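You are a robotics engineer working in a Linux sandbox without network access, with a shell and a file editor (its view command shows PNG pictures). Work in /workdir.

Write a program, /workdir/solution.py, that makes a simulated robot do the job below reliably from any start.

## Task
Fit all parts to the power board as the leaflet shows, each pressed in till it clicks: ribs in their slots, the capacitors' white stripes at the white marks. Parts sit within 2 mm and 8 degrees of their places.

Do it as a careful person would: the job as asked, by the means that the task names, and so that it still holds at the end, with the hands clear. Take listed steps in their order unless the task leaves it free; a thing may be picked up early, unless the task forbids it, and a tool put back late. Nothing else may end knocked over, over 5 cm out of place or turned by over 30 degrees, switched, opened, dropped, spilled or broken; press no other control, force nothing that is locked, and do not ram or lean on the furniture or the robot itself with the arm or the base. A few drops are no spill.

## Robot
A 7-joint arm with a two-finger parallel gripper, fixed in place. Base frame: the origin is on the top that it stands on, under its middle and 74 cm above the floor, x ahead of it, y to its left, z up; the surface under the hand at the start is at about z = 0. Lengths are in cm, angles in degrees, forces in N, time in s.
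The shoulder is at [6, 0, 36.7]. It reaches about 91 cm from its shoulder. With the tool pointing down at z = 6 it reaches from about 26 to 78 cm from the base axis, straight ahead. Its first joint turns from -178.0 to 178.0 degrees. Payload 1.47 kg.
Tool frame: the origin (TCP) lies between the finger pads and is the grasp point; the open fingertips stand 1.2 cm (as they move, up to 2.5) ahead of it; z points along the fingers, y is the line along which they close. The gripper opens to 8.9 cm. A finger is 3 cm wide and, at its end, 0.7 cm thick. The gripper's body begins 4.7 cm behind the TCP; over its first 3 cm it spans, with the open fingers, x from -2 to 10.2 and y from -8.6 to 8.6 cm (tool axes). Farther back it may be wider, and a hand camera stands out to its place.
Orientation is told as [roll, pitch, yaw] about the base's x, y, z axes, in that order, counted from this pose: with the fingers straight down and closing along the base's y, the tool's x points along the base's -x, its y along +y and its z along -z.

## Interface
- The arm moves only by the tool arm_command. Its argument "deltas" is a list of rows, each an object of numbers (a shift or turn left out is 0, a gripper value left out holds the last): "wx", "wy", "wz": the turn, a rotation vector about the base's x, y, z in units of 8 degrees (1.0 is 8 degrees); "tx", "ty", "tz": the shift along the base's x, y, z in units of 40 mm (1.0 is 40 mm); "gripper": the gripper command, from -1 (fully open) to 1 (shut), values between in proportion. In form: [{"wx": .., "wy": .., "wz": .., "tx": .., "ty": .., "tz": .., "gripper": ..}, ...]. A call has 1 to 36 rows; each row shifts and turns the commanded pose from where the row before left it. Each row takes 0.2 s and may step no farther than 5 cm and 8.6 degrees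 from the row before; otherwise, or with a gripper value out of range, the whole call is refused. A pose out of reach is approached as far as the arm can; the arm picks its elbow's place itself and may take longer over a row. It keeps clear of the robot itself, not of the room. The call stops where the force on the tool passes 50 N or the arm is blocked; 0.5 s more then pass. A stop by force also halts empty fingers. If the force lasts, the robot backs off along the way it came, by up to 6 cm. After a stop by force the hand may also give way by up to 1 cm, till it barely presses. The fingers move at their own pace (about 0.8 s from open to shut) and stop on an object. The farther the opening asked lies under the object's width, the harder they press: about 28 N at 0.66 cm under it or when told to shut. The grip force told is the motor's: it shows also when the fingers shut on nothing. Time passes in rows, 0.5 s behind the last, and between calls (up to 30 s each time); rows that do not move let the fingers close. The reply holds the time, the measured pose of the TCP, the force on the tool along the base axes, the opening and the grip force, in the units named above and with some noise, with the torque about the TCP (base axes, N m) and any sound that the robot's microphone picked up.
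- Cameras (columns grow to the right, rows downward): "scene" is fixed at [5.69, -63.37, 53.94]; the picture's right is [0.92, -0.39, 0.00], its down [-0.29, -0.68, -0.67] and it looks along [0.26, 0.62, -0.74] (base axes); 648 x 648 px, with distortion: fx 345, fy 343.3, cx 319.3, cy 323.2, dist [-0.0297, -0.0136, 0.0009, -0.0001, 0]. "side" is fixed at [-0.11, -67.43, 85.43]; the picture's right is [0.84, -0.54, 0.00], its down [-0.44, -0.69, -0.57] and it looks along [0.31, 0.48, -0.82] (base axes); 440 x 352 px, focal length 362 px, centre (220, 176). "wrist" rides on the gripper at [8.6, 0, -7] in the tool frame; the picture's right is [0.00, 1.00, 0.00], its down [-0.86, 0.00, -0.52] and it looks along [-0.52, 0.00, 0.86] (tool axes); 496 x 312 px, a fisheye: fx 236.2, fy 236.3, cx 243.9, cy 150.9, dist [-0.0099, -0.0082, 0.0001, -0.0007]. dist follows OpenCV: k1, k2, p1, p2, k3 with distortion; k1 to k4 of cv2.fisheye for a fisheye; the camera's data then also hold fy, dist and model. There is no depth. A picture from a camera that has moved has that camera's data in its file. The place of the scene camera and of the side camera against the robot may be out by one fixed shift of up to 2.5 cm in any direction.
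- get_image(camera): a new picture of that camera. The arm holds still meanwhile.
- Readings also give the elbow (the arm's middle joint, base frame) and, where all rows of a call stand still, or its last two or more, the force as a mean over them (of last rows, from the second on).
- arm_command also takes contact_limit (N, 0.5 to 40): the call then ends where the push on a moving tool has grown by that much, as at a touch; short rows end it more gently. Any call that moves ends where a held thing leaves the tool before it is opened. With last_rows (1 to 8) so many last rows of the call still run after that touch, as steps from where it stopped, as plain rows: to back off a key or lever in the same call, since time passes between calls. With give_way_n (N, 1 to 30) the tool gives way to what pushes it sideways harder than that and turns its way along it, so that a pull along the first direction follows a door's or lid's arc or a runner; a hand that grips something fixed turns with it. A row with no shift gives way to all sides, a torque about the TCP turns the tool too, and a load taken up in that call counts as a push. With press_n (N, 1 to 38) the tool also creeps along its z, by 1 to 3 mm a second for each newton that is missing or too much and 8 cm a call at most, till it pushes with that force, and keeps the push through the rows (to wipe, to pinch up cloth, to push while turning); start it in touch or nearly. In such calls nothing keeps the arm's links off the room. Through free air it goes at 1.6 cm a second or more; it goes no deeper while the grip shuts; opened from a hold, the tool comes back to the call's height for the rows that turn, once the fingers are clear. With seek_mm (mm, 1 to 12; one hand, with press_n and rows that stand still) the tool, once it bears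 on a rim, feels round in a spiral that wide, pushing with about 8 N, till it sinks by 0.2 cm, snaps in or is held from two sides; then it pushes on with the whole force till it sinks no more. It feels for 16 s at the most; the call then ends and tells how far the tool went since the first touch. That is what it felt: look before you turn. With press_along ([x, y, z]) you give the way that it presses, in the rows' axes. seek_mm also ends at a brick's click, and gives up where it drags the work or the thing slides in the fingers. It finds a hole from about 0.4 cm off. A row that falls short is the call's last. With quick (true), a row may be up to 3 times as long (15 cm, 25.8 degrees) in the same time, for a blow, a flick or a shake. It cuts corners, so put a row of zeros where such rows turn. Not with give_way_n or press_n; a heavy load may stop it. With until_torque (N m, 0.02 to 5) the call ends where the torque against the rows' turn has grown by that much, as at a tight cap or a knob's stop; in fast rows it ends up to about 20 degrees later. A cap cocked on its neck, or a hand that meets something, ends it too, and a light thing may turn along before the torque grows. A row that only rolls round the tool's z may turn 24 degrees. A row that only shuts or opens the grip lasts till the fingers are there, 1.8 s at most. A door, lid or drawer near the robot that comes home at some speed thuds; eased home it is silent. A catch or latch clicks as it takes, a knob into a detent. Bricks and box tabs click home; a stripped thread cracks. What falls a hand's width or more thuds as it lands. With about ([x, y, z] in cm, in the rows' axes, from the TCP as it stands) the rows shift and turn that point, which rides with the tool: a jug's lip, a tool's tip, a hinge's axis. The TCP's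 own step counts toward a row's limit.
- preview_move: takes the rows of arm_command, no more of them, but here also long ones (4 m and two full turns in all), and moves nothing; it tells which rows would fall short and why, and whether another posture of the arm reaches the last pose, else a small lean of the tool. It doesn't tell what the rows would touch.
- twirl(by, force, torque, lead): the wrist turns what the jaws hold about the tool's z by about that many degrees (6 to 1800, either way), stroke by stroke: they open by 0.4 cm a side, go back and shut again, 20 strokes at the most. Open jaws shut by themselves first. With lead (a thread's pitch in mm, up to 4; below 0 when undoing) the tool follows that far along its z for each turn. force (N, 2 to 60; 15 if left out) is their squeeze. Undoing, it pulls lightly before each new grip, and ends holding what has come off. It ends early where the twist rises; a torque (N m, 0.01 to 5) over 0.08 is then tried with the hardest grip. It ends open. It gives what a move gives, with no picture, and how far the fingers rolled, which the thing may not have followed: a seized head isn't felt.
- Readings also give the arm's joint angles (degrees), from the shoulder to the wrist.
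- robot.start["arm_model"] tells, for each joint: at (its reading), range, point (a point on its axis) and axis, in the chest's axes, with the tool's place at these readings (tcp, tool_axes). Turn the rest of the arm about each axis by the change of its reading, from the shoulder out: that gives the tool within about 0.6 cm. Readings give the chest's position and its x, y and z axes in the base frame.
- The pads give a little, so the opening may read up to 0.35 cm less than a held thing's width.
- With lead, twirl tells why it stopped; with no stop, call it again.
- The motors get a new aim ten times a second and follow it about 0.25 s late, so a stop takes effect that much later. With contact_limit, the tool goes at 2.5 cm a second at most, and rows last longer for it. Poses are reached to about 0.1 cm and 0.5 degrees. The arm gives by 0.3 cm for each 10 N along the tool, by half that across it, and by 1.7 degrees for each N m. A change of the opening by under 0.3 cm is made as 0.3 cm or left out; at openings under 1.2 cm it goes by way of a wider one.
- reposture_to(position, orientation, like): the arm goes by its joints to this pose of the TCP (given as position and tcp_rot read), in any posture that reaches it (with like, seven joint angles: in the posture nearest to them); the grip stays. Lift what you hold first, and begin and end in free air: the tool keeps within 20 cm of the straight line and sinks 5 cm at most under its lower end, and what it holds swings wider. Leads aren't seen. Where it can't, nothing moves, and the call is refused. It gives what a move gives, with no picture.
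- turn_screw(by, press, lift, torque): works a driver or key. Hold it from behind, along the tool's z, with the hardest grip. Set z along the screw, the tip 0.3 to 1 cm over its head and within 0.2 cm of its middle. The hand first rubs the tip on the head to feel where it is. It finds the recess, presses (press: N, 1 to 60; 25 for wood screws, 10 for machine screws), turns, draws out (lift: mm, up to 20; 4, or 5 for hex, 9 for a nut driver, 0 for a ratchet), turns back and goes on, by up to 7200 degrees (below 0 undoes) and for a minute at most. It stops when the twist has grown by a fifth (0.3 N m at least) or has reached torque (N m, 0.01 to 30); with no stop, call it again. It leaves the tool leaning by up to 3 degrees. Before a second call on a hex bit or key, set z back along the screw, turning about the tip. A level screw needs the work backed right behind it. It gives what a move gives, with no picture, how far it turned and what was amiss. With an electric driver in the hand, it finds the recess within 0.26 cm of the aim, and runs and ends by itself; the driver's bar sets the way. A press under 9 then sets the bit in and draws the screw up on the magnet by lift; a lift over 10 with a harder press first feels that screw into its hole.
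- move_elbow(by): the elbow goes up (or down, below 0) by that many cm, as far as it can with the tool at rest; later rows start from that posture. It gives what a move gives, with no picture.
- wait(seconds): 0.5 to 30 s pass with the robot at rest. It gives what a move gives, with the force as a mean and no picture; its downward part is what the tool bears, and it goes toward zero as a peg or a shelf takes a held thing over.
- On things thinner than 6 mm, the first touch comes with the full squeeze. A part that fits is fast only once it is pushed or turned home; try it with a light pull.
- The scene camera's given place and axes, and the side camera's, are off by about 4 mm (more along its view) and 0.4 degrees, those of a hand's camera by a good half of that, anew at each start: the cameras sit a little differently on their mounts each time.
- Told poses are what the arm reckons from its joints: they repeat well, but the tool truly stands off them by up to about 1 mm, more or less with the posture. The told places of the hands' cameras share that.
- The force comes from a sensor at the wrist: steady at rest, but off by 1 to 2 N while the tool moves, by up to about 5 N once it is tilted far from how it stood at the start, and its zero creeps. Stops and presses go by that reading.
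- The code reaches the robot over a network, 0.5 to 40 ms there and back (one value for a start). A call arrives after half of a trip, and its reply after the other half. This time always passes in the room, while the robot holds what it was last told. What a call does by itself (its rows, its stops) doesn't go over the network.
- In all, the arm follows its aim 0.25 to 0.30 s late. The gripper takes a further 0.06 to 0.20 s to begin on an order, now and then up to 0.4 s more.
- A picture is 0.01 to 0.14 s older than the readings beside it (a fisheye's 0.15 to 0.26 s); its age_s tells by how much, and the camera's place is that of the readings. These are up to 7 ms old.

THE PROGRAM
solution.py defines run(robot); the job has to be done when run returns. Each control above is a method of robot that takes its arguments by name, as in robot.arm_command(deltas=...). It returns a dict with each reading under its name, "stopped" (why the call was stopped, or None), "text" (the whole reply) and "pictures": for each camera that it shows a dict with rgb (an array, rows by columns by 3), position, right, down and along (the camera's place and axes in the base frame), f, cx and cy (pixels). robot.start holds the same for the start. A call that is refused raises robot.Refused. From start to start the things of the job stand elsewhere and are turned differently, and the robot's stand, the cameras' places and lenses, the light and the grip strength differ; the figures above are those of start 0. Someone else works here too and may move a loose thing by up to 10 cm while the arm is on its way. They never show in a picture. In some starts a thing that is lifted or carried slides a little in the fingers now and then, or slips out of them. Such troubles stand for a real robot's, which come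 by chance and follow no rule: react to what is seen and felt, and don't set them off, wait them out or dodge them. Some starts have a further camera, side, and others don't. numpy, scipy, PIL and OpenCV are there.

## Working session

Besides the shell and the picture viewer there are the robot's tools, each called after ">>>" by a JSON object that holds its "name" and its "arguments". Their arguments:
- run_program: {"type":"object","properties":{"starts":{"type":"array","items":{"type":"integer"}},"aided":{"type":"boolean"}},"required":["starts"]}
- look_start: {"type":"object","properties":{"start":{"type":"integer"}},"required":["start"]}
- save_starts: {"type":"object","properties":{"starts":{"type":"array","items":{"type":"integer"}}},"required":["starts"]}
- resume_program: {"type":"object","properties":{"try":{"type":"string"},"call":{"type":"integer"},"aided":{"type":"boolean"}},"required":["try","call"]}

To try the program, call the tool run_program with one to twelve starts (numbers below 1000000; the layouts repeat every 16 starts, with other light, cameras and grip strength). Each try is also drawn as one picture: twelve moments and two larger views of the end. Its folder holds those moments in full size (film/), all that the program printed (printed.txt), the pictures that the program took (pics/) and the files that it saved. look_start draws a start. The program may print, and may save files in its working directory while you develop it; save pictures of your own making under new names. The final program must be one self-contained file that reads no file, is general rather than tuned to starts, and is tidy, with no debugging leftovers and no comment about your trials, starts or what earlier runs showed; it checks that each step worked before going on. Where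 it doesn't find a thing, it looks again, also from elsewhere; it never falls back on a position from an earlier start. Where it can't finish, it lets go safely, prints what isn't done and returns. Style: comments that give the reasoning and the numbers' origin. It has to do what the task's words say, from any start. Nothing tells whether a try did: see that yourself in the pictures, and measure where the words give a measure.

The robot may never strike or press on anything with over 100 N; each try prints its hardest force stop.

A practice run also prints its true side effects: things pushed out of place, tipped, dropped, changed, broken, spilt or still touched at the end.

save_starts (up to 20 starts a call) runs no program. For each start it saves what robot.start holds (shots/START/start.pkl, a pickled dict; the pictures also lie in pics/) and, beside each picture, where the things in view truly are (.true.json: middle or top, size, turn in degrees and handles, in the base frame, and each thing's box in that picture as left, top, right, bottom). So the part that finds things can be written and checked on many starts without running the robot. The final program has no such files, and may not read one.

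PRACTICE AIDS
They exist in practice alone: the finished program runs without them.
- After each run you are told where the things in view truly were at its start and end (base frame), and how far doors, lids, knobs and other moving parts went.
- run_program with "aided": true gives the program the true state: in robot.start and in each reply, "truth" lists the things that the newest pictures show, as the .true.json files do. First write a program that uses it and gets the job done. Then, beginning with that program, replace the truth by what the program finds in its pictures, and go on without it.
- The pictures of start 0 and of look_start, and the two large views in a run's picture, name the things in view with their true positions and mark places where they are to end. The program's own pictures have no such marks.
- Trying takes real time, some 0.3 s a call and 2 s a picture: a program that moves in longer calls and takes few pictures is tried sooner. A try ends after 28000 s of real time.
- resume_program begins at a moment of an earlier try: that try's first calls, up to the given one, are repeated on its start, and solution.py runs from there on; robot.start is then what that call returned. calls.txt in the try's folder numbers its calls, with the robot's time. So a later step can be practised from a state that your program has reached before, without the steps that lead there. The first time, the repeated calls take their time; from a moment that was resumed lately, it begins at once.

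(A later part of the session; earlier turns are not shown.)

```bash
cd /workdir/dev; cat src/30_arm.py src/35_eye.py
```

```text
# ------------------------------------------------------------------------------ arm

WIDEST = 8.88
CAMERA = pose((8.6, 0, -7), np.array([[0, 1, 0], [-0.8568, 0, -0.5156], [-0.5156, 0, 0.8568]]).T)


def tip_reach(opening):
    """How far the fingertips stand ahead of the TCP: they swing on links (from pictures)."""
    return np.interp(opening, (0, 1.3, 2.2, 3.1, 4.4, 6.7, WIDEST), (2.43, 2.53, 2.53, 2.48, 2.37, 1.96, 1.23))


def finger_solids(inner, outer):
    """The space that the fingers sweep between two openings, in the tool frame."""
    tip = max(tip_reach(inner), tip_reach(outer))
    return [box(1.5, (s * inner / 2, s * (outer / 2 + thick)), (tip - back, tip - front), BLACK)
            for s in (-1, 1) for thick, front, back in ((0.68, 0, 1.7), (1.3, 1.7, 4.2))]


def bulk_solids(opening):
    """The four links and the body's front; then body, wrist and camera (from the scene camera)."""
    links = [box(1.6, (s * opening / 2, s * (opening / 2 + out)), z, BLACK)
             for s in (-1, 1) for out, z in ((2.6, (-3.4, -1.5)), (4.2, (-7.5, -3.4)))]
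    return [*links, box(2.5, 5.5, (-8, -4.7), WHITE), box(3.7, 5.2, (-18, -8), WHITE), box(3.7, 3.7, (-26, -18), WHITE),
            box((-5.4, -2.5), 1.7, (-12.5, -8), BLACK), box((3.7, 8), 1, (-13, -8.5), BLACK),
            box(1.6, 1.6, (-2.6, 0.3), BLACK).placed(CAMERA)]


def carry_all(poses, points):
    """Points (n x 3) under each of many poses (m x 4 x 4)."""
    return points @ np.swapaxes(poses[:, :3, :3], 1, 2) + poses[:, None, :3, 3]


@functools.lru_cache(maxsize=None)
def hand_points(inner, outer):
    return skin(finger_solids(inner, outer), 0.6), skin(bulk_solids(outer), 2.0)


class Room:
    """A map of the height of everything: of solids, and of ground that is a coarser such map.
    What is clear of it can also go straight up."""

    CELL, SPAN = 0.15, 105

    def __init__(self, solids, ground=np.zeros((1, 1))):
        size = round(2 * self.SPAN / self.CELL)
        self.maps = {0: cv2.resize(np.float32(ground), (size, size), interpolation=cv2.INTER_NEAREST)}
        for solid in solids:
            i, j = self.cells(carry(solid.T, CORNERS * solid.half))
            window = np.s_[i.min():i.max() + 1, j.min():j.max() + 1]
            x, y = (np.mgrid[window] + 0.5) * self.CELL - self.SPAN
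            drop, _ = solid.hit((x, y, 200.0), np.float32(-Z).reshape(3, 1, 1))
            np.maximum(self.maps[0][window], 200 - drop, out=self.maps[0][window])

    def cells(self, points):
        return [np.clip(((points[..., k] + self.SPAN) / self.CELL).astype(int), 0, len(self.maps[0]) - 1)
                for k in (0, 1)]

    def height(self, points, within=0.0):
        """The greatest height within that distance of each point."""
        n = int(round(within / self.CELL))
        if n not in self.maps:
            self.maps[n] = cv2.dilate(self.maps[0], np.ones((2 * n + 1, 2 * n + 1), np.uint8))
        return self.maps[n][tuple(self.cells(points))]

    def clear(self, poses, points, beside, below):
        placed = carry_all(poses, points)
        return np.all(placed[..., 2] >= self.height(placed, beside) + below, 1)

    def takes_hand(self, tools, inner, outer, margin):
        """Which tool poses keep the fingers a margin off everything, and the rest further."""
        fingers, bulk = hand_points(round(inner, 1), round(outer, 1))
        ok = self.clear(tools, fingers, margin, max(0.17, 0.7 * margin))
        ok[ok] = self.clear(tools[ok], bulk, 0.45 + margin, 0.35 + margin)
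        return ok

    def takes_arm(self, joints):
        """joints: the places of the seven joints, for many postures. A link's radius is 5.5."""
        share = np.linspace(0, 1, 6)[:, None, None, None]
        ends = joints[:, [3, 4, 6]]
        along = ends[:, :2] * share + ends[:, 1:] * (1 - share)
        return np.all(along[..., 2] >= self.height(along, 5.5) + 6.5, (0, 2))


def turns(axis, degrees):
    return Rotation.from_rotvec(np.radians(degrees)[..., None] * axis).as_matrix()


class Chain:
    """The arm's kinematics. Stretched upright, its joints turn about z, y, z, y, z, y, z."""

    def __init__(self, start):
        model, chest = start["arm_model"], pose(start["chest position"], np.array(start["chest axes"]).T)
        self.zero = np.array(model["at"])
        self.points = carry(chest, model["point"])
        self.axes = unit(np.array(model["axis"]) @ chest[:3, :3].T)
        self.tool = chest @ pose(model["tcp"], Rotation.from_matrix(np.array(model["tool_axes"]).T).as_matrix())
        tools, joints = self.forward(np.zeros((1, 7)))
        self.upright, (self.shoulder, elbow, wrist) = tools[0], joints[0, [1, 3, 4]]
        self.upper, self.fore, self.hand = elbow - self.shoulder, wrist - elbow, tools[0, :3, 3] - wrist
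        # Ten degrees inside the ranges; further where the arm would be straight or fold on itself.
        self.low, self.high = np.array(model["range"]).T + [[10], [-10]]
        self.low[3], self.high[3], self.low[4], self.high[4] = 32, 153, -140, 140

    def forward(self, postures):
        """The tool's pose and the joints' places for each posture."""
        T, joints = np.tile(np.eye(4), (len(postures), 1, 1)), []
        for point, axis, angle in zip(self.points, self.axes, (postures - self.zero).T):
            joints.append(carry_all(T, point[None])[:, 0])
            T[:, :3, :3] = T[:, :3, :3] @ turns(axis, angle)
            T[:, :3, 3] = joints[-1] - T[:, :3, :3] @ point
        return T @ self.tool, np.stack(joints, 1)

    def postures(self, tool, step=4.0):
        """All postures that reach a pose, for the last joint taken in steps.

        That joint fixes the wrist's place, whose distance fixes the elbow's bend; the
        forearm must then be square to the sixth axis, which leaves two solutions.
        """
        q7 = np.tile(np.arange(self.low[6], self.high[6], step), 2)
        R6 = tool[:3, :3] @ self.upright[:3, :3].T @ turns(Z, -q7)
        span = tool[:3, 3] - R6 @ self.hand - self.shoulder
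        a, b = np.linalg.norm(self.upper), np.linalg.norm(self.fore)
        bend = (np.sum(span ** 2, 1) - a * a - b * b) / (2 * a * b)
        q4 = np.degrees(np.arccos(np.clip(bend, -1, 1))) + heading(self.upper[::-2]) - heading(self.fore[::-2])
        local = turns(Y, -q4) @ self.upper + self.fore
        span6 = np.einsum("nji,nj->ni", R6, span)
        ratio = local[:, 2] / np.hypot(span6[:, 0], span6[:, 2])
        branch = np.repeat([1, -1], len(q7) // 2)
        q6 = np.degrees(branch * np.arccos(np.clip(ratio, -1, 1)) - np.arctan2(span6[:, 0], span6[:, 2]))
        R5 = R6 @ turns(Y, -q6)
        span5 = np.einsum("nji,nj->ni", R5, span)
        q5 = heading(local.T) - heading(span5.T)
        R3 = R5 @ turns(Z, -q5) @ turns(Y, -q4)
        q1, q3 = np.degrees(np.arctan2(R3[:, 1, 2], R3[:, 0, 2])), np.degrees(np.arctan2(R3[:, 2, 1], -R3[:, 2, 0]))
        q2, mirrored = lean(R3[:, :, 2]), np.abs(q3) > 90
        q = np.stack([q1 + 180 * mirrored, np.where(mirrored, -q2, q2), q3 + 180 * mirrored, q4, q5, q6, q7], 1)
        q = (q + 180) % 360 - 180
        return q[(np.abs(bend) < 1) & (np.abs(ratio) < 1) & np.all((q >= self.low) & (q <= self.high), 1)]

    def best(self, tool, room, near=None, step=4.0):
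        """The easiest posture for a pose and its cost, or (None, inf)."""
        q = self.postures(tool, step)
        if not len(q):
            return None, np.inf
        joints = self.forward(q)[1]
        cost = np.where(room.takes_arm(joints), np.sum((q[:, [2, 4]] / [90, 90]) ** 2, 1), np.inf)
        cost += 3 * (room.height(joints[:, 3], 11) > joints[:, 3, 2])       # the elbow needs room to move, too
        cost += np.sum(((q[:, [3, 5, 6]] - [95, 45, 0]) / [60, 100, 165]) ** 4, 1)
        # Keep the elbow from behind the base, and leave it some bend in hand to lift the tool.
        cost += np.maximum(-25 - q[:, 1], 0) / 15 + np.maximum(np.abs(q[:, 3] - 93) - 53, 0) / 7
        if near is not None:
            cost += np.abs(q - near).max(1) / 100
        return q[cost.argmin()] if np.isfinite(cost.min()) else None, cost.min()


def line(A, B, pace=4.5, swing=8.0):
    """Poses from after A to B, a row apart."""
    distance, angle = apart(B, A)
    n = max(1, int(np.ceil(max(distance / pace, angle / swing))))
    return np.array([nudged(A, offset(B, A) * k / n) for k in range(1, n + 1)])


class Arm:
    """Moves the hand. aim: the commanded pose. load: points of what it holds (tool frame).
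    clicks: how many the microphone has heard. zero: what the force sensor reads in free air."""

    def __init__(self, robot):
        self.robot, self.chain = robot, Chain(robot.start)
        self.opening, self.load, self.clicks, self.dice = WIDEST, None, 0, np.random.default_rng(0)
        self.note(robot.start)
        self.aim, self.zero = self.tool, self.force

    def note(self, reply):
        turned = Rotation.from_euler("xyz", reply["tcp_rot"], degrees=True).as_matrix()
        self.tool, self.joints = pose(reply["position"], turned @ DOWN), np.array(reply["joint angles"])
        self.width, self.grip = reply["gripper_width"], reply["grip_force"]
        self.force = np.array(reply.get("mean force", reply["contact_force"]))
        self.clicks += any(row.startswith("heard") and ("snap" in row or "click" in row)
                           for row in reply["text"].splitlines())
        self.stopped, self.short = reply["stopped"], "out of reach" in reply["text"]

    def follow(self, poses, rest=0, **options):
        """Go through poses a row each, then rest for some rows; tells why it was stopped."""
        grip = float(np.clip(1 - 2 * self.opening / WIDEST, -1, 1))
        steps = [offset(B, A) / np.repeat([4, np.radians(8)], 3) for A, B in zip([self.aim, *poses], poses)]
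        rows = [dict(zip(("tx", "ty", "tz", "wx", "wy", "wz"), map(float, step)), gripper=grip) for step in steps]
        rows += [{"gripper": grip}] * rest
        for first in range(0, len(rows), 36):
            self.note(self.robot.arm_command(deltas=rows[first:first + 36], **options))
            due = [self.aim, *poses[:first + 36]][-1]
            if self.short and not self.stopped and np.any(np.greater(apart(self.tool, due), (0.3, 1.5))):
                self.stopped = "the arm falls short"
            if self.stopped:
                break
        self.aim = self.tool if self.stopped or "press_n" in options else due
        return self.stopped

    def glide(self, target, pace=4.5, **options):
        return self.follow(line(self.aim, target, pace), **options)

    def settle(self, target):
        """Correct what is off by more than the arm's own steps allow (0.12 cm, 0.5 degrees)."""
        for _ in range(3):
            error = offset(self.tool, target)
            off = np.abs(error) > np.repeat([0.085, np.radians(0.45)], 3)
            if not off.any():
                break
            self.aim = nudged(target, np.where(off, error, offset(self.aim, target)))
            self.must(self.glide(target, rest=1))

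    def set_opening(self, opening):
        self.opening = min(opening, WIDEST)
        self.follow([], rest=1)

    def press(self, force, **options):
        """Push down gently, giving way sideways so that a part can follow its socket."""
        force = float(np.clip(self.zero[2] + force, 1, 38))
        return self.follow([], rest=6, press_n=force, press_along=[0, 0, -1], give_way_n=1, **options)

    def bear_down(self, force, lowest):
        """Push straight down till a click, or up to a force, or till the tool is as low as that.

        The arm gives by 1 cm for 13 N and creeps outward by half as much, which would tip a
        part over. So it goes in steps that allow for this, each making good the last one's
        drift and yielding by 1 cm for 30 N from the side.
        """
        start, clicks = self.tool, self.clicks
        down = -Z - 0.5 * unit((start[:3, 3] - self.chain.shoulder) * [1, 1, 0])
        for _ in range(20):
            felt = self.force - self.zero
            if self.clicks > clicks or felt[2] > force or self.tool[2, 3] < lowest:
                break
            step = offset(start, self.tool) * [0.7, 0.7, 0, 0.7, 0.7, 0.7]
            step[:3] += felt * [0.7, 0.7, 0] / 30 + down * np.clip((force - felt[2]) / 25, 0.15, 0.4)
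            if self.follow([nudged(self.aim, step)], rest=2):
                break
        self.glide(self.tool, pace=1.0, rest=1)

    @staticmethod
    def must(stopped):
        if stopped:
            raise Trouble(stopped)

    def free(self, tools, room, margin):
        widths = (self.width, self.width) if self.load is not None else sorted((self.width, self.opening))
        ok = room.takes_hand(tools, *widths, margin)
        return ok.all() and (self.load is None or room.clear(tools, self.load, margin, margin).all())

    def climb(self, tool, posture, room):
        """The way up from a pose: (clearance of hand and load, pose, posture) every 2 cm.
        Where the arm would fold or stretch too far it also leads outward or inward."""
        points = np.vstack([*hand_points(2.0, 2.0)] + ([] if self.load is None else [self.load]))
        way = [(carry(tool, points)[:, 2].min(), tool, posture)]
        while way[-1][0] < 30:
            clearance, tool, posture = way[-1]
            easier = unit((tool[:3, 3] - self.chain.shoulder) * [1, 1, 0]) * np.sign(posture[3] - 90)
            for aside in (0, 1, 2.5, 4):
                higher = shifted(tool, 2 * Z + aside * easier)
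                reached = self.nearest(higher, posture, 35)
                if reached is not None and (not aside or self.free(line(tool, higher, 1.0), room, 0.15)):
                    way.append((clearance + 2, higher, reached))
                    break
            else:
                break
        return way

    def travel(self, target, room, lifts=4):
        """Go to a pose: up, across as low as is safe (what slips out falls less far), down."""
        goal, _ = self.chain.best(target, room, self.joints, step=1.0)
        if goal is None:
            raise Trouble("out of reach")
        ways = self.climb(self.aim, self.joints, room), self.climb(target, goal, room)
        for height in (1.5, 3.5, 6.5, 9.5, 14, 20, 30):
            up, down = (way[:1 + sum(step[0] < height for step in way)] for way in ways)
            (_, start, first), (_, end, last) = up[-1], down[-1]
            lift, sink = [step[1] for step in up[1:]], [step[1] for step in down[-2::-1]]
            straight = self.nearest(end, first, 45)
            if straight is not None and np.abs(straight - last).max() < 25:
                if self.free(line(start, end, 1.0, 2.0), room, 1.0):
                    # The arm follows late, so it waits a row at each corner.
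                    return self.must(self.follow(lift + lift[-1:] + [*line(start, end), end] + sink, rest=1))
            route = self.route(first, last, room, tries=0 if height < 6 else 30 if height < 30 else 150)
            if route:
                if lift or self.load is None and abs(self.width - self.opening) > 0.3:
                    self.must(self.follow(lift, rest=1))
                if all(self.swing(posture, room) for posture in route):
                    return self.must(self.follow([*line(self.aim, end)] + sink, rest=1))
                if lifts:
                    return self.travel(target, room, lifts - 1)
                break
        if not lifts or ways[0][-1][0] >= 30:
            raise Trouble("no free way")
        # Near the ends of its joints the robot may still find a way up that climb doesn't.
        self.glide(shifted(self.tool, 4 * Z), pace=1.0, rest=1)
        self.aim = self.tool
        return self.travel(target, room, lifts - 1)

    def nearest(self, tool, posture, within):
        """The posture that rows would lead to from a given one, if one is within so many degrees."""
        q = self.chain.postures(tool, step=1.0)
        change = np.linalg.norm(q - posture, axis=1)
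        return q[change.argmin()] if len(q) and change.min() < within else None

    def sweep(self, first, last):
        return self.chain.forward(np.linspace(first, last, int(np.abs(last - first).max() / 2) + 2))

    def passes(self, first, last, room):
        tools, joints = self.sweep(first, last)
        return room.takes_arm(joints).all() and self.free(tools, room, 1.2)

    def route(self, first, last, room, tries):
        """Postures to pass on a free way. Where the tool would dip or swing wide on the direct
        one, some are tried at random beside it, the nearest first."""
        if self.passes(first, last, room):
            return [last]
        if not (self.passes(first, first, room) and self.passes(last, last, room)):
            return None
        for spread in np.linspace(5, 25, 150)[:tries]:
            shares = np.sort(self.dice.uniform(0.1, 0.9, (1 + (spread > 12), 1)), 0)
            aside = spread * self.dice.normal(size=7) * [0.5, 1, 0.5, 1, 0.5, 1, 0.3]
            stops = [first, *np.clip(first + shares * (last - first) + aside, self.chain.low, self.chain.high), last]
            if all(self.passes(a, b, room) for a, b in zip(stops, stops[1:])):
                return stops[1:]
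        return None

    def swing(self, posture, room, depth=0):
        """Go by the joints; in halves where the robot would find the tool's way too curved. The arm
        picks its elbow's place itself, so the way is checked anew; tells whether it was still free."""
        if not self.passes(self.joints, posture, room):
            return False
        tools, _ = self.sweep(self.joints, posture)
        places = tools[:, :3, 3]
        astray = np.linalg.norm(places - np.linspace(places[0], places[-1], len(places)), axis=1).max()
        if depth >= 3 or astray < 15 and places[:, 2].min() > min(places[0, 2], places[-1, 2]) - 3:
            angles = Rotation.from_matrix(tools[-1, :3, :3] @ DOWN).as_euler("xyz", degrees=True)
            try:
                self.note(self.robot.reposture_to(position=places[-1].tolist(), orientation=angles.tolist(),
                                                  like=posture.tolist()))
                self.aim = self.tool if self.stopped else tools[-1]
                self.must(self.stopped)
                return True
            except self.robot.Refused as refusal:
                if depth >= 3:
                    raise Trouble(str(refusal)) from refusal
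        return self.swing((self.joints + posture) / 2, room, depth + 1) and self.swing(posture, room, depth + 1)


def looking(target, distance, yaw, slant, above=0.0):
    """The tool pose whose camera sees a point from a distance, along a line that runs towards
    yaw and is slant off the vertical, `above` degrees over the picture's middle."""
    sight = turn(Z, yaw) @ turn(Y, -slant) @ -Z
    R = turn(Z, yaw) @ turn(Y, 31 - slant - above) @ DOWN       # the camera leans in by 31 degrees
    return pose(np.asarray(target) - distance * sight - R @ CAMERA[:3, 3], R)


class Eye:
    """The hand's camera, with what has been found out about its colours and its mount."""

    def __init__(self, arm):
        self.arm, self.gain, self.mount = arm, 1.0, np.eye(4)

    def snap(self):
        view = View(self.arm.robot.get_image(camera="wrist")["pictures"]["wrist"], self.mount, self.gain)
        width = self.arm.width
        view.hand = moved(finger_solids(width, width) + bulk_solids(width)[:5], self.arm.tool)
        return view

    def overlook(self, place, room, furthest=56):
        """A picture of a place from 43 cm up, where the hand passes over the leaflets."""
        foot = self.arm.chain.shoulder * [1, 1, 0]
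        out = (place - foot) * [1, 1, 0]
        tools, costs = [], []
        for radius, twist in itertools.product(np.linspace(38, furthest, 4), range(-90, 91, 30)):
            camera = foot + radius * unit(out) + 43 * Z
            tool = looking(place, np.linalg.norm(place - camera), heading(-out) + twist, 0, 2)
            tilt = np.cross(-Z, unit(place - camera))
            tools.append(shifted(nudged(pose(), np.r_[0, 0, 0, tilt]) @ shifted(tool, -place), place))
            costs.append(abs(radius - np.linalg.norm(out)) / 12 + abs(twist) / 150)
        return self.look_from(np.array(tools), np.array(costs), room)

    def look_at(self, target, room, earlier=(), distances=(17, 22, 28), sides=(), within=0):
        """A close picture of a point, from as new a side as the room and the arm allow;
        if sides are given, from within so many degrees of one of these directions."""
        options = np.array([(distance, yaw, slant, above) for distance in distances for yaw in range(0, 360, 20)
                            for slant, above in ((8, 8), (22, 8), (38, 8), (38, -8), (52, -8))])
        tools = np.array([looking(target, *option) for option in options])
        sights = (tools @ CAMERA)[:, :3, 3] - target
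        costs = (options[:, 0] - distances[0]) / 6 + np.abs(options[:, 2] - 38) / 30 + (options[:, 3] < 0) / 3
        for view in earlier:
            costs += 6 * np.maximum(1 - between(sights, view.T[:3, 3] - target) / 65, 0)
        if len(sides):
            costs += np.maximum(np.min([between(sights, side) for side in sides], 0) - within, 0) / 3
        on_sight = target + sights[:, None] * np.linspace(0.25, 1, 10)[:, None]
        unhidden = np.all(on_sight[..., 2] > room.height(on_sight, 0.9), 1)
        return self.look_from(tools[unhidden], costs[unhidden], room)

    def look_from(self, tools, costs, room):
        """A picture from one of these poses: the cheapest, counting the arm's effort."""
        ranked = []
        for n in sorted(np.flatnonzero(room.takes_hand(tools, WIDEST, WIDEST, 1.3)), key=lambda n: costs[n]):
            if len(ranked) >= 12 and costs[n] > min(ranked)[0] - 0.3:
                break
            effort = self.arm.chain.best(tools[n], room, self.arm.joints, step=8.0)[1]
            if np.isfinite(effort):
                ranked.append((costs[n] + effort / 2, n))
        self.arm.opening = WIDEST
        for _, n in sorted(ranked)[:6]:
            try:
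                self.arm.travel(tools[n], room)
                return self.snap()
            except Trouble as trouble:
                print("No view from there:", trouble)
        raise Trouble("can't get a view")

    def calibrate(self, views, board, others):
        """Find the camera's mount: the one with which all views agree on the board's pose."""
        for within in (1.3, 0.8, 0.4, 0):
            priors = belief([10, 10, 0.03, 0.1, 0.1, 100]), belief([0.3, 0.3, 0.3, 0.4, 0.4, 0.4])
            H = np.kron(np.diag([1, 0]), priors[0]) + np.kron(np.diag([0, 1]), priors[1])
            g = np.r_[priors[0] @ offset(levelled(board), board), priors[1] @ offset(np.eye(4), self.mount)]
            for view in views:
                view.T = view.told @ self.mount
                match = Match(view, BOARD, board, others, slack=0.5 + within)
                start = match.slid_into_place(board, within) if within else board
                fit = align([match], start, np.linspace(1, 0, 6), edges_only=True)
                # The arm's own reckoning adds an error to each view.
                weight = np.linalg.inv(np.linalg.inv(fit.H + np.eye(6)) + np.linalg.inv(RECKONING))
                # A camera that sits further one way sees the board further the other way.
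                R, lever = view.T[:3, :3], np.cross(board[:3, 3] - view.T[:3, 3], np.eye(3))
                J = np.hstack([np.eye(6), -np.block([[R, lever @ R], [0 * R, R]])])
                H, g = H + J.T @ weight @ J, g + J.T @ weight @ offset(fit.T, board)
            change = np.linalg.solve(H, g)
            board, self.mount = nudged(board, change[:6]), nudged(self.mount, change[6:])
        return board


RECKONING = belief([0.04, 0.04, 0.04, 0.08, 0.08, 0.08])
```

```bash
cd /workdir/dev; cat t97.py; echo ------; cat t70.py; echo ------; cat lg.py; echo -----; cat xlog.py; echo ----; cat xres.py
```

```text
from lg import *
import sol
run='023_start35'; ims=[]
for ns in ((159,160,161,162),(184,185,186,187)):
    b=bench(run,ns[0]); vs=[view(run,n) for n in ns]; c=np.array([22,57.6,3.]); print([t for t in vs[0].truth if t['name']=='relay'][:1])
    others=b.solids()
    nest=b.nest_at(c,[RELAY]); print('nest',nest and desc(nest.T))
    for g in (rough_guesses(vs,[RELAY],c,others,Outline),[(RELAY,pose(c,yaw=40))]):
        p,sh=recognise(vs,[RELAY],g,others); f=align(watching(vs,RELAY,p.T,others,.07),p.T,(0,0)); print(desc(p.T),p.sure,sh,'share %.2f edges %.2f area %.1f'%(f.share,f.edges,f.area))
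    f=align(watching(vs,RELAY,p.T,b.solids(without=RING_BLOCK),.07),p.T,(0,0)); print('no block: share %.2f edges %.2f'%(f.share,f.edges))
    if ns[0]==159: ims=[crop(v,c,50,3) for v in vs]+[cv2.resize(show(m,p.T,2),(900,300)) for m in watching(vs,RELAY,p.T,others,.07)[:1]]
cv2.imwrite('/workdir/v/m.png',np.vstack([np.hstack(ims[:4]),np.hstack([ims[4],np.zeros((300,300,3),np.uint8)])]))
------
# recognition regression: python3 t70.py OUT run1 run2 ...
from lg import *
import lg,sys,re
from multiprocessing import Pool
cv2.setNumThreads(1)
def one(run):
    out=[]
    for line in open('/workdir/runs/%s/log.txt'%run):
        m=re.search(r'EXAMINE \[(.*?)\] #(\d+)-(\d+)',line)
        if not m: continue
        place=np.array(m[1].split(),float); a=int(m[2]); vs=[view(run,n) for n in range(a,a+3)]
        tr=[t for t in vs[-1].truth if t['name'] in KN and across(t['centre'],place)<2.5]
        if not tr: continue
        t=min(tr,key=lambda t:across(t['centre'],place)); key=(t['name'],*t['centre'])
        if sum(o['key']==key for o in out)>=2 or t['tilt']<10 and t['name']=='capacitor': continue
        b=bench(run,a); b.parts=[p for p in b.parts if p.socket or across(p.T[:3,3],t['centre'])>2]; k=KN[t['name']]
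        t0=time.process_time(); bl=[x for x in b.sightings(vs,place,9) if x.hue==k.hue and across(x.place,t['centre'])<2.5]
        p=b.make_out(bl[0],vs,[]) if bl else None; o=dict(run=run,n=a,key=key,t=t,res='none' if bl else 'noblob',sure=False,txt='')
        if p:
            b.parts.append(p); p.T=b.refit(p,vs,.3).T; e=mid(p.kind,p.T)-t['centre']; ya=(heading(p.T[:3,0])-t['yaw']+180)%360-180
            if k.twofold: ya=(ya+90)%180-90
            bad=p.kind is not k or np.linalg.norm(e)>.4 or abs(lean(p.T[:3,2])-t['tilt'])>12 or (abs(ya)>12 and abs(p.T[2,0])<.8 and k is not CAPACITOR)
            o.update(res='BAD' if bad else 'ok',sure=p.sure,txt='%s tilt %.0f/%d yaw %.0f'%(e.round(2),lean(p.T[:3,2]),t['tilt'],ya),T=p.T)
        o['cpu']=time.process_time()-t0; out.append(o)
    lg._c.clear(); return out
if __name__=='__main__':
    R=sum(Pool(2).map(one,sys.argv[2:],1),[]); pickle.dump(R,open(sys.argv[1],'wb'))
    for o in R:
        if o['res']!='ok': print(o['run'][1:],o['n'],o['key'][0][:8],o['res'],'sure' if o['sure'] else '?',o['txt'])
    print(len(R),'ok',sum(o['res']=='ok' for o in R),'ok but unsure',sum(o['res']=='ok' and not o['sure'] for o in R),'cpu %.1f'%np.mean([o['cpu'] for o in R]))
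------
from t_util import *
from fake import Fake
KN={k.name:k for k in KINDS}
_c={}
def L(run):
    if run not in _c: _c[run]=pickle.load(open('/workdir/runs/%s/log.pkl'%run,'rb'))
    return _c[run]
def view(run,n,mount=None):
    tag,p,reply,truth,st=L(run)[n]; p=dict(p); p['rgb']=cv2.imdecode(p['rgb'],1)
    v=View(p,st['mount'] if mount is None else mount,st['gain']); w=reply['gripper_width']
    v.hand=moved(finger_solids(w,w)+bulk_solids(w)[:5],st['tool']); v.tag,v.truth,v.st,v.reply,v.n=tag,truth,st,reply,n
    return v
_r=None
def bench(run,n):
    st=L(run)[n][4]; r=Fake(0,st['joints']); a=Arm(r); e=Eye(a); b=Bench(a,e); e.gain,e.mount=st['gain'],st['mount']
    a.tool=a.aim=st['tool']; a.width=L(run)[n][2]['gripper_width']
    b.places={f:st['places'][f.name] for f in(BOARD,RING_BLOCK,CARD_BLOCK) if f.name in st['places']}
    b.leaflets=[Solid(T,s.half,s.colour) for T,s in zip(st['leaflets'],LEAFLET*2)]; b.wall=[Solid(st['wall'],(110,4,45),WHITE)] if len(st['wall']) else []
    for name,T,sure,so in st['parts']:
        p=Part(KN[name],T,sure); p.socket=None if so is None else BOARD.sockets[so]; b.parts.append(p)
    for h,pl,s,real in st['blobs']:
        x=Blob(h,pl,s); x.real=real; b.blobs.append(x)
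    t=[np.pad(x,(len(PLAN)-len(x))//2) for x in pickle.load(open('/workdir/runs/%s/table.pkl'%run,'rb'))]
    b.bare,b.table=t[:2]; b.clutter=t[2] if len(t)>2 else np.zeros(PLAN.shape[:2])
    return b
def near(v,kind,T):
    c=[t for t in v.truth if t['name']==kind.name]
    return min(c,key=lambda t:np.linalg.norm(T[:3,3]-t['centre'])) if c else None
def mid(kind,T): return carry(T,(0,.1*(kind.rib is not None),0))
def trueT(v,kind,T):
    "T with the true centre (and true yaw if upright)"
    t=near(v,kind,T); R=T[:3,:3]
    if t['tilt']<=1:
        y=t['yaw']
        if kind.twofold and abs((heading(T[:3,0])-y+180)%360-180)>90: y+=180
        R=turn(Z,y)
    return pose(np.array(t['centre'])-R@(0,.1*(kind.rib is not None),0),R)
def crop(v,c,r=60,sc=3):
    u,w=v.project(c).astype(int); im=cv2.copyMakeBorder(v.image.clip(0,255).astype(np.uint8),r,r,r,r,0)[max(w,0):max(w,0)+2*r,max(u,0):max(u,0)+2*r,::-1]
    return cv2.resize(im,None,fx=sc,fy=sc,interpolation=cv2.INTER_CUBIC)
def M(ims,cols=2,sc=1): mont(ims,'/workdir/v/m.png',cols,sc)
-----
import pickle, time, traceback, sys, builtins
np.set_printoptions(suppress=True,precision=2,linewidth=250)
LOG=[]; ST={'reply':{},'job':None,'truth':[],'t0':time.time(),'f':None}
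def desc(T): return '%s%s'%(np.round(T[:3,3],2),np.round(Rotation.from_matrix(T[:3,:3]).as_euler('xyz',degrees=True),1))
def say(*a): builtins.print('%4.0f'%ST['reply'].get('time_s',0),*a,file=ST['f'],flush=True)
def print(*a): say('!!',*a); ST['bad']=ST.get('bad',0)+1
_note=Arm.note
def note(self,reply):
    ST['reply']={k:v for k,v in reply.items() if k not in('pictures','truth')}; _note(self,reply)
    h=[l for l in reply['text'].splitlines() if l.startswith('heard')]
    if h and ST['f']: say('   ',h[0])
    if ST['f'] and reply['stopped'] and 'force on the tool has grown' not in reply['stopped'] and not any(w in reply['stopped'] for w in ('sank','felt','spiral','changed by as much')): say('   STOP',reply['stopped'][:110],'/'.join(f.name for f in traceback.extract_stack()[-9:-1] if f.name!='g'))
Arm.note=note
def state():
    j=ST['job']; b=j.bench; h=j.hand
    return dict(places={f.name:T for f,T in b.places.items()},parts=[(p.kind.name,p.T.copy(),p.sure,p.socket and BOARD.sockets.index(p.socket)) for p in b.parts],
      blobs=[(x.hue,x.place,x.strength,x.real) for x in b.blobs],held=h.part and h.part.kind.name,hold=h.hold,mount=b.eye.mount,gain=b.eye.gain,leaflets=[s.T for s in b.leaflets],wall=b.wall and b.wall[0].T,tool=j.arm.tool,joints=j.arm.joints)
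def _logged(self):
    o=self.arm.robot.get_image(camera="wrist"); p=o["pictures"]["wrist"]; ST['truth']=o.get('truth',[])
    names=[f.name for f in traceback.extract_stack()[-8:-1] if f.name!='g']
    q=dict(p); q['rgb']=cv2.imencode('.png',p['rgb'])[1]
    LOG.append(('/'.join(names),q,ST['reply'],ST['truth'],state()))
    view=View(p,self.mount,self.gain); w=self.arm.width
    view.hand=moved(finger_solids(w,w)+bulk_solids(w)[:5],self.arm.tool); view.n=len(LOG)-1
    return view
Eye.snap=_logged
def terr(kind,T,axes=np.eye(3)):
    c=[t for t in ST['truth'] if t['name']==kind.name]
    if not c: return ''
    tr=min(c,key=lambda t:np.linalg.norm(T[:3,3]-t['centre'])); mid=carry(T,(0,.1*(kind.rib is not None),0))
    ya=(heading(T[:3,0])-tr['yaw']+180)%360-180
    if kind.twofold: ya=(ya+90)%180-90
    return 'ERR%s tilt %.0f/%d yaw %.0f'%((mid-tr['centre'])@axes,lean(T[:3,2]),tr['tilt'],ya)
def wrap(cls,name,before=None,after=None):
    f=getattr(cls,name)
    def g(self,*a,**k):
        s=before(self,*a,**k) if before else None
        r=f(self,*a,**k)
        if after: after(self,r,s,*a,**k)
        return r
    setattr(cls,name,g)
REF=False
def intool(h,first=False):
    c=[t for t in ST['truth'] if t['name']==h.part.kind.name]
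    if not c: return ''
    T=h.arm.tool@h.hold; tr=min(c,key=lambda t:np.linalg.norm(T[:3,3]-t['centre'])); p=carry(inverse(h.arm.tool),tr['centre'])
    if first: ST['p0']=p
    d=p-ST['p0']
    return 'SLID%s'%d if np.linalg.norm(d)>.3 else ''
def dm(m):
    t0,t1=m.part.T@m.G,m.goal.T@m.G
    return '%s at %s cost %.1f w %.1f mg %.2f lean %.0f->%.0f %s %s'%(m.part.kind.name,m.part.T[:3,3].round(0),m.cost,m.width,m.margin,lean(-t0[:3,2]),lean(-t1[:3,2]),m.goal.fixture.name[-10:] if m.goal.fixture else 'table%s'%m.goal.T[:2,3].round(0),'FINAL' if m.goal.final else 'up' if m.goal.T[2,2]>.9 else 'lying')
wrap(Hand,'grasp',lambda s,m:say('TAKE',dm(m)),lambda s,r,b,m:(REF and s.eye.snap(),say('  took w %.2f grip %.0f'%(s.arm.width,s.arm.grip))))
wrap(Hand,'last_look',None,lambda s,r,b,p:say('  hover #%d moved %s'%(len(LOG)-1,r),terr(p.kind,shifted(p.T,r))))
wrap(Hand,'shove',lambda s,a,b:say('SHOVE',desc(a),b[:3,3]),lambda s,r,_,a,b:say('  shoved to',s.arm.tool[:3,3]))
def _ch(s,r,b,v):
    f,t,aside=r
    say('  hold #%d sh %.2f e %.2f aside %.2f tip %.0f gain %.2f d %s'%(v.n,f.share,f.edges,aside,apart(t.T,s.arm.tool@b)[1],t.left/max(f.left,1e-6),(offset(s.hold,b)*[1,1,1,57,57,57])[[0,2,4]]),terr(s.part.kind,s.arm.tool@s.hold),'SLID' if s.doubt else '')
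wrap(Hand,'check_hold',lambda s,v:s.hold,_ch)
def _cs(s,r,b,v,g): say('  socket d %s e %.2f'%(r[0][:2,3]-g.T[:2,3],r[1].edges))
wrap(Hand,'check_socket',None,_cs)
def off():
    h=ST['job'].hand; a=h.arm
    return 'f %s off %s'%((a.force-a.zero).round(0),(a.tool@h.hold)[:3,3]-ST['T'][:3,3] if h.part else a.tool[:3,3])
def _ap(s,r,b,g): ST['T']=r; say('  touch',off(),'' if 'force on' in (s.arm.stopped or '') else (s.arm.stopped or 'no stop')[:60])
wrap(Hand,'approach',None,_ap)
def _pr(s,r,b,force,**k):
    if force>1: say('  seek %d'%k['seek_mm'] if k else '  press',off(),(r or 'None')[17:45])
wrap(Arm,'press',None,_pr)
_fo=Arm.follow
def follow(self,*a,**k):
    r=_fo(self,*a,**k)
    if ST.get('bear') is not None: ST['bear'].append((self.force-self.zero,self.tool))
    return r
Arm.follow=follow
def _b0(s,*a): ST['bear']=[]; return s.tool
def _b1(s,r,b,force,low):
    tr,ST['bear']=ST['bear'],None
    say('  bear','' if ST['job'].hand.part else 'TIP',' '.join('%.0f@%.2f'%(f[2],T[2,3]-low) for f,T in tr),'side N %.0f drift %.2f rot %.1f'%(max(np.hypot(*f[:2]) for f,T in tr),max(across(T[:3,3],b[:3,3]) for f,T in tr),max(apart(T,b)[1] for f,T in tr)))
wrap(Arm,'bear_down',_b0,_b1)
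wrap(Hand,'let_go',lambda s:s.part and say('  let go at',(s.arm.tool@s.hold)[:3,3],'f',s.arm.force.round(0)))
def _ex(s,r,b,place,rad):
    say('EXAMINE',np.round(place),'#%d-%d'%(b,len(LOG)-1),' | '.join('%s%s %s'%(p.kind.name[:5],'' if p.sure else '?',terr(p.kind,p.T)) for p in s.loose() if across(p.T[:3,3],place)<3),[(x.hue[:3],round(float(x.strength),2)) for x in s.blobs if x.real and across(x.place,place)<8])
wrap(Bench,'examine',lambda s,p,r:len(LOG),_ex)
wrap(Bench,'read_stripe',None,lambda s,r,b,p:say('  stripe #%d turned %.1f'%(len(LOG)-1,apart(r,p.T)[1]),terr(p.kind,r)))
def _sv(s,r,b): say('SURVEY #%d'%len(LOG),'mount',desc(s.eye.mount),[desc(T) for T in s.places.values()],'leaf',[desc(x.T) for x in s.leaflets[1::2]],[p.kind.name[:3]+'?'*(not p.sure) for p in s.loose()],'real %.0f'%(time.time()-ST['t0']))
wrap(Bench,'survey',None,_sv); wrap(Bench,'search',None,_sv)
wrap(Hand,'press_home',None,lambda s,r,b,p:say('  press_home',p.kind.name,r))
def _in(s,r,b):
    for p in s.bench.parts:
        if p.socket: say('FINAL',p.kind.name,terr(p.kind,s.bench.places[BOARD]@p.socket.seat))
wrap(Job,'inspect',None,_in)
def _fill(s,r,b,*a):
    if len(LOG)>800 or ST['reply']['time_s']>3600: raise RuntimeError('too long')
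wrap(Job,'examine',None,_fill)
wrap(Job,'fill',lambda s,so:say('SOCKET',BOARD.sockets.index(so),so.kind.name,'real %.0f'%(time.time()-ST['t0'])))
_init=Job.__init__
def init(s,robot): _init(s,robot); ST['job']=s
Job.__init__=init
_run=run
def run(robot):
    ST['f']=open('log.txt','w'); ST['t0']=time.time()
    try: _run(robot)
    except BaseException: say(traceback.format_exc()[-1500:]); builtins.print('CRASH')
    finally:
        j=ST['job']
        m='END fitted %d troubles %d sim %.0f real %.0f'%(sum(bool(p.socket) for p in j.bench.parts),ST.get('bad',0)-1,ST['reply']['time_s'],time.time()-ST['t0']); say(m); builtins.print(m)
        pickle.dump(LOG,open('log.pkl','wb')); pickle.dump((j.bench.bare,j.bench.table,j.bench.clutter),open('table.pkl','wb'))
_fl=Job.fill
def _fill2(s,so):
    try: return _fl(s,so)
    except Trouble as t:
        print('GIVEN UP',t); s.empty_hand(); return Part(FUSE_20,pose(),False)
Job.fill=_fill2
----
import json
CFG=json.load(open('/workdir/dev/res.json'))
def _restore(self):
    b=self.bench; st=pickle.load(open('/workdir/runs/%s/log.pkl'%CFG['run'],'rb'))[CFG['n']][4]; KN={k.name:k for k in KINDS}
    b.eye.gain,b.eye.mount=st['gain'],st['mount']
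    b.places={f:st['places'][f.name] for f in(BOARD,RING_BLOCK,CARD_BLOCK) if f.name in st['places']}
    b.leaflets=[Solid(T,s.half,s.colour) for T,s in zip(st['leaflets'],LEAFLET*2)]; b.wall=[Solid(st['wall'],(110,4,45),WHITE)]
    for name,T,sure,so in st['parts']:
        p=Part(KN[name],T,sure); p.socket=None if so is None else BOARD.sockets[so]; b.parts.append(p)
    for h,pl,s,real in st['blobs']:
        x=Blob(h,pl,s); x.real=real; b.blobs.append(x)
    b.bare,b.table,b.clutter=pickle.load(open('/workdir/runs/%s/table.pkl'%CFG['run'],'rb'))
    for socket in BOARD.sockets[CFG['from']:CFG['to']]:
        part=self.fill(socket)
        if part.kind is CAPACITOR: self.align_stripe(part)
    if CFG['to']==15: self.inspect()
Job.run=_restore
_run2=run
def run(robot):
    robot.start.setdefault('arm_model',pickle.load(open('/workdir/shots/0/start.pkl','rb'))['arm_model']); _run2(robot)
```

```bash
cd /workdir/dev; cat src/10_models.py
```

```text
# --------------------------------------------------------------------------- models
# The sizes were measured in close pictures of the things. Colours are as the camera
# shows them on a face turned to the light, in a picture where the table reads TABLE.

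TABLE = np.array([120.0, 134.0, 152.0])
BLACK, WHITE, METAL = (50, 50, 54), (225, 225, 222), (175, 178, 184)
GREY, NEST, RESIST, COPPER = (150, 153, 168), (122, 124, 138), (45, 100, 65), (180, 110, 50)
BLUE, GREEN, RED = (45, 70, 170), (70, 170, 85), (175, 48, 52)
ORANGE, YELLOW = (225, 115, 42), (215, 190, 45)


class Solid:
    """A box or, with a bore, a tube round its own z (a cylinder if the bore is 0)."""

    def __init__(self, T, half, colour, bore=None):
        self.T, self.half, self.colour, self.bore = T, np.array(half, float), colour, bore
        self.turned = not np.allclose(T[:3, :3], np.eye(3))

    def placed(self, T):
        return Solid(T @ self.T, self.half, self.colour, self.bore)

    def hit(self, origin, rays):
        """For rays (3 x ...) from an origin: how far each goes, and which face it meets."""
        o = [origin[k] - self.T[k, 3] for k in range(3)]
        if self.turned:
            R = self.T[:3, :3].astype(np.float32)
            o = [sum(R[j, k] * o[j] for j in range(3)) for k in range(3)]
            rays = np.tensordot(R.T, rays, 1)
        o = [np.float32(v) for v in o]
        half = self.half.astype(np.float32)
        near, far = [], []
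        for k in (range(3) if self.bore is None else (2,)):
            per = 1 / (rays[k] + np.float32(1e-12))
            mid, span = -o[k] * per, half[k] * np.abs(per)
            near.append(mid - span)
            far.append(mid + span)
        if self.bore is None:
            t = np.maximum(np.maximum(near[0], near[1]), near[2])
            met = t < np.minimum(np.minimum(far[0], far[1]), far[2])
            face = np.where(t == near[2], 2, t == near[1])
        else:
            flat = rays[0] ** 2 + rays[1] ** 2 + np.float32(1e-12)
            mid = -(o[0] * rays[0] + o[1] * rays[1]) / flat
            miss = (o[0] * rays[1] - o[1] * rays[0]) ** 2 / flat     # squared, from the axis
            if np.all(flat < 1e-9):
                mid, miss = near[0], o[0] ** 2 + o[1] ** 2
            outer = np.sqrt(np.maximum(half[0] ** 2 - miss, 0) / flat)
            inner = np.sqrt(np.maximum(np.float32(self.bore) ** 2 - miss, 0) / flat)
            t = np.maximum(near[0], mid - outer)
            in_bore = np.abs(t - mid) < inner
            face = np.where(in_bore, 1, 2 * (t == near[0]))
            t = np.where(in_bore, mid + inner, t)
            met = t < np.minimum(far[0], mid + outer)
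        return np.where(met & (t > 0), t, np.float32(np.inf)), face


def box(x, y, z, colour):
    """A box; each extent is a pair (from, to) or half a width about 0."""
    low, high = np.array([(-e, e) if np.isscalar(e) else e for e in (x, y, z)], float).T
    return Solid(pose((low + high) / 2), np.abs(high - low) / 2, colour)


def tube(x, y, z, radius, colour, bore=0.0):
    return Solid(pose((x, y, (z[0] + z[1]) / 2)), (radius, radius, (z[1] - z[0]) / 2), colour, bore)


def moved(solids, T):
    return [s.placed(T) for s in solids]


def skin(solids, spacing):
    """Points all over the outside of the solids' boxes."""
    points = []
    for s in solids:
        grid = np.array(list(itertools.product(*[np.linspace(-1, 1, int(2 * h / spacing) + 2) for h in s.half])))
        grid = grid[np.abs(grid).max(1) > 0.999]
        if s.bore is not None:
            grid[:, :2] /= np.maximum(np.hypot(grid[:, :1], grid[:, 1:2]), 1)
        points.append(carry(s.T, grid * s.half))
    return np.vstack(points)


class Model:
    """Solids, with a number and a colour for each one's three faces."""

    def __init__(self, solids):
        self.solids = solids
        self.corners = np.array([carry(s.T, CORNERS * s.half) for s in solids])
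        self.faces = np.arange(3 * len(solids)).reshape(-1, 3)
        self.colours = np.repeat([s.colour for s in solids], 3, axis=0).astype(np.float32)


BANDS = 4       # a lying capacitor's side has so many shades, from its flank to its crest


class Kind(Model):
    """A kind of part. Its origin is its middle (ribs aside), z is up and a rib is at +y.

    half: half its size. hue: the colour that gives it away, that of its first solid, whose
    middle is core. foot: half the size of what goes into a socket, and how deep it goes.
    rib: the rib's x. twofold: it fits either way round.
    """

    def __init__(self, name, half, hue, solids, foot, rib=None, twofold=False):
        super().__init__(solids)
        self.name, self.half, self.hue, self.core = name, np.array(half, float), hue, solids[0].T[:3, 3]
        self.points = skin(solids, 0.8)
        self.foot, self.depth, self.rib, self.twofold = foot[:2], foot[2], rib, twofold
        # On so small a thing, faces of one colour that look the same way are equally bright.
        sorts = [(solid.colour, solid.bore is None) for solid in solids]
        self.faces = self.faces[[sorts.index(sort) for sort in sorts]]
        self.colours = np.vstack([self.colours, [self.colours[0]] * BANDS])


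def capacitor_solids():
    """The sleeve, the lid, the stripe with its tab over the rim and three dashes, and two pins."""
    return [tube(0, 0, (-2.1, 2.42), 1.46, BLUE), tube(0, 0, (-2.1, 2.49), 1.38, BLUE), tube(0, 0, (2.4, 2.5), 1.15, METAL),
            box(0.53, (-1.48, -1.3), (-1.95, 2.47), WHITE), box(0.47, (-1.45, -0.85), (2.4, 2.52), WHITE),
            *[box(0.08, (-1.49, -1.4), (z - 0.28, z + 0.28), BLACK) for z in (-0.95, 0.23, 1.41)],
            *[box(0.09, (y - 0.08, y + 0.08), (-2.5, -2.1), METAL) for y in (-0.5, 0.5)]]


def choke_solids():
    ring = [tube(0, 0, (-0.42, 0.42), 1.72, COPPER, bore=0.84), tube(0, 0, (-0.7, 0.7), 1.6, COPPER, bore=0.8)]
    pins = [box((x - 0.08, x + 0.08), (y - 0.08, y + 0.08), (-2.4, -1.97), METAL)
            for x in (-1.33, 1.33) for y in (-0.41, 0.41)]
    return [*moved(ring, pose((0, 0, 0.6), turn(X, 90))), box(1.88, 1.0, (-1.97, -1.11), BLACK), *pins]


def relay_solids():
    blades = [box((x - 0.31, x + 0.31), (y - 0.05, y + 0.05), (-1.9, -0.98), METAL)
              for x in (-0.81, 0.81) for y in (-0.6, 0.6)]
    return [box(1.39, 1.19, (-0.98, 1.86), BLACK), box(0.18, (1.1, 1.42), (-0.96, 1.79), WHITE), *blades]


def card_solids(colour):
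    """The card, its plug, the chip on its front and the rib on the plug's back."""
    return [box(2.57, 0.1, (-1.07, 2.3), colour), box(2.2, 0.35, (-2.3, -1.07), BLACK),
            box(0.95, (-0.4, 0), (-0.47, 0.73), BLACK), box((-1.35, -1.05), (0.35, 0.55), (-2.3, -1.15), GREY)]


def fuse_solids(colour):
    return [box(1.44, 0.4, (-0.05, 1.7), colour),
            *[box((x - 0.4, x + 0.4), 0.04, (-1.7, -0.05), METAL) for x in (-0.8, 0.8)]]


def terminal_solids(ways):
    """A terminal block has a sunk screw on top and a wire hole in front for each way, 1 apart."""
    solids = [box(0.5 * ways + 0.11, 0.62, 1.48, GREEN), box(0.17, (0.62, 0.85), (-1.42, 1.32), GREEN)]
    for x in np.arange(ways) - (ways - 1) / 2:
        solids += [tube(x, 0, (1.4, 1.51), 0.27, METAL), tube(x, 0, (1.4, 1.49), 0.33, BLACK),
                   box((x - 0.29, x + 0.29), (-0.63, -0.5), (0.08, 0.84), BLACK)]
    return solids


CAPACITOR = Kind("capacitor", (1.5, 1.5, 2.5), "blue", capacitor_solids(), (1.5, 1.5, 1.33))
CHOKE = Kind("ring choke", (1.9, 1.0, 2.4), "copper", choke_solids(), (1.9, 1.0, 1.07), twofold=True)
RELAY = Kind("relay", (1.4, 1.2, 1.9), "black", relay_solids(), (1.4, 1.2, 1.65), rib=0.0)
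CONTROL, DRIVER = (Kind(name, (2.6, 0.35, 2.3), hue, card_solids(colour), (2.2, 0.35, 0.9), rib=-1.2)
                   for name, hue, colour in (("control card", "blue", BLUE), ("driver card", "red", RED)))
FUSE_20, FUSE_40 = (Kind(name, (1.45, 0.4, 1.7), hue, fuse_solids(colour), (1.45, 0.4, 1.86), twofold=True)
                    for name, hue, colour in (("yellow fuse", "yellow", YELLOW), ("orange fuse", "copper", ORANGE)))
SHORT, LONG = (Kind(name, (0.5 * ways + 0.12, 0.65, 1.5), "green", terminal_solids(ways),
                    (0.5 * ways + 0.12, 0.65, 1.08), rib=0.0)
               for name, ways in (("short terminal block", 2), ("long terminal block", 3)))
CARDS, TERMINALS = (CONTROL, DRIVER), (SHORT, LONG)
KINDS = (CAPACITOR, CHOKE, RELAY, CONTROL, DRIVER, FUSE_20, FUSE_40, SHORT, LONG)
HUES = sorted({kind.hue for kind in KINDS}) + ["pure green"]


class Socket:
    """A socket of the board or a nest of a kitting block; floor is its pose in their frame.

    Its walls are 0.2 thick and leave 0.08 of play each side.
    """

    def __init__(self, kind, floor, colour, fitted=True):
        self.kind, self.floor = kind, floor
        self.seat = floor @ pose((0, 0, kind.half[2]))      # the pose of a part that is home
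        (a, b), z = np.add(kind.foot, 0.08), (0, kind.depth)
        if kind is CAPACITOR:
            solids = [tube(0, 0, z, a + 0.27, colour, bore=a - 0.02)]
            hull, shade = tube(0, 0, z, a + 0.27, colour), tube(0, 0, (0, 0.02), a, colour)
            marks = [box(0.48, (-1.87, -1.61), (0, z[1] + 0.02), WHITE), box(0.5, (-2.46, -1.94), 0.01, WHITE)]
        else:
            backs = [a] if kind.rib is None else [(-a, kind.rib - 0.21), (kind.rib + 0.21, a)]
            solids = [box((s * a, s * (a + 0.2)), b + 0.2, z, colour) for s in (-1, 1)]
            solids += [box(a, (-b - 0.2, -b), z, colour)] + [box(x, (b, b + 0.2), z, colour) for x in backs]
            hull, shade = box(a + 0.2, b + 0.2, z, colour), box(a, b, 0.02, colour)
            marks = [box(a, b, 0.02, BLACK)]
            marks += [box((x - 0.25, x + 0.25), 0.1, 0.05, METAL) for x in (-0.46 * a, 0.46 * a)]
        self.solids = moved(solids + (marks if fitted else [shade]), floor)
        self.hull = hull.placed(floor)


class Fixture(Model):
    """The board or a kitting block. Its origin is on the table, under its middle."""

    def __init__(self, name, frame, sockets):
        super().__init__(frame + [solid for socket in sockets for solid in socket.solids])
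        self.name, self.frame, self.sockets = name, frame, sockets
        self.hull = frame + [socket.hull for socket in sockets]


def on_board(kind, x, y, colour):
    return Socket(kind, pose((x, y, 2.4)), colour)


def on_block(kind, x, y, yaw=0):
    return Socket(kind, pose((x, y, 0.9), yaw=yaw), NEST, fitted=False)


# The board as the leaflet draws it, capacitors at the back, its sockets in the leaflet's order.
BOARD = Fixture("board", [box(13.4, 8.1, (0, 0.6), METAL), box(12, 7.3, (2.2, 2.4), RESIST),
                          box((-12.95, -11.5), 8.1, (2.2, 2.64), METAL), box((11.5, 12.95), 8.1, (2.2, 2.64), METAL)],
                [*[on_board(CAPACITOR, x, 4.8, BLACK) for x in (-9.2, -5.0, -0.8, 3.4)],
                 on_board(CHOKE, 8.6, 4.8, WHITE),
                 on_board(RELAY, -8.8, -0.2, BLACK), on_board(RELAY, -4.4, -0.2, BLACK),
                 on_board(CONTROL, 1.4, -0.2, WHITE), on_board(DRIVER, 8.0, -0.2, WHITE),
                 on_board(FUSE_20, -4.4, -3.2, BLACK), on_board(FUSE_40, -9.2, -3.2, BLACK),
                 on_board(FUSE_40, -9.2, -5.9, BLACK), on_board(FUSE_40, -4.4, -5.9, BLACK),
                 on_board(SHORT, 2.2, -4.4, GREEN), on_board(LONG, 8.0, -4.4, GREEN)])
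PLATE = box(6.6, 9.2, (0, 0.9), GREY)
RING_BLOCK = Fixture("block with the ring nests", [PLATE],
                     [*[on_block(CAPACITOR, x, y) for x, y in ((-4.2, 6.2), (0, 6.2), (4.2, 6.2), (-4.2, 0))],
                      on_block(CHOKE, 2.15, 0), on_block(RELAY, -2.95, -5.95), on_block(RELAY, 2.95, -5.95, 90)])
CARD_BLOCK = Fixture("block with the cards", [PLATE],
                     [on_block(DRIVER, -3.2, 6.2), on_block(CONTROL, 3.2, 6.2), on_block(FUSE_20, 3.2, 1.9),
                      *[on_block(FUSE_40, x, y) for x, y in ((-3.2, 1.9), (-3.2, -2.2), (3.2, -2.2))],
                      on_block(LONG, -3.2, -6.4), on_block(SHORT, 3.2, -6.4)])
```

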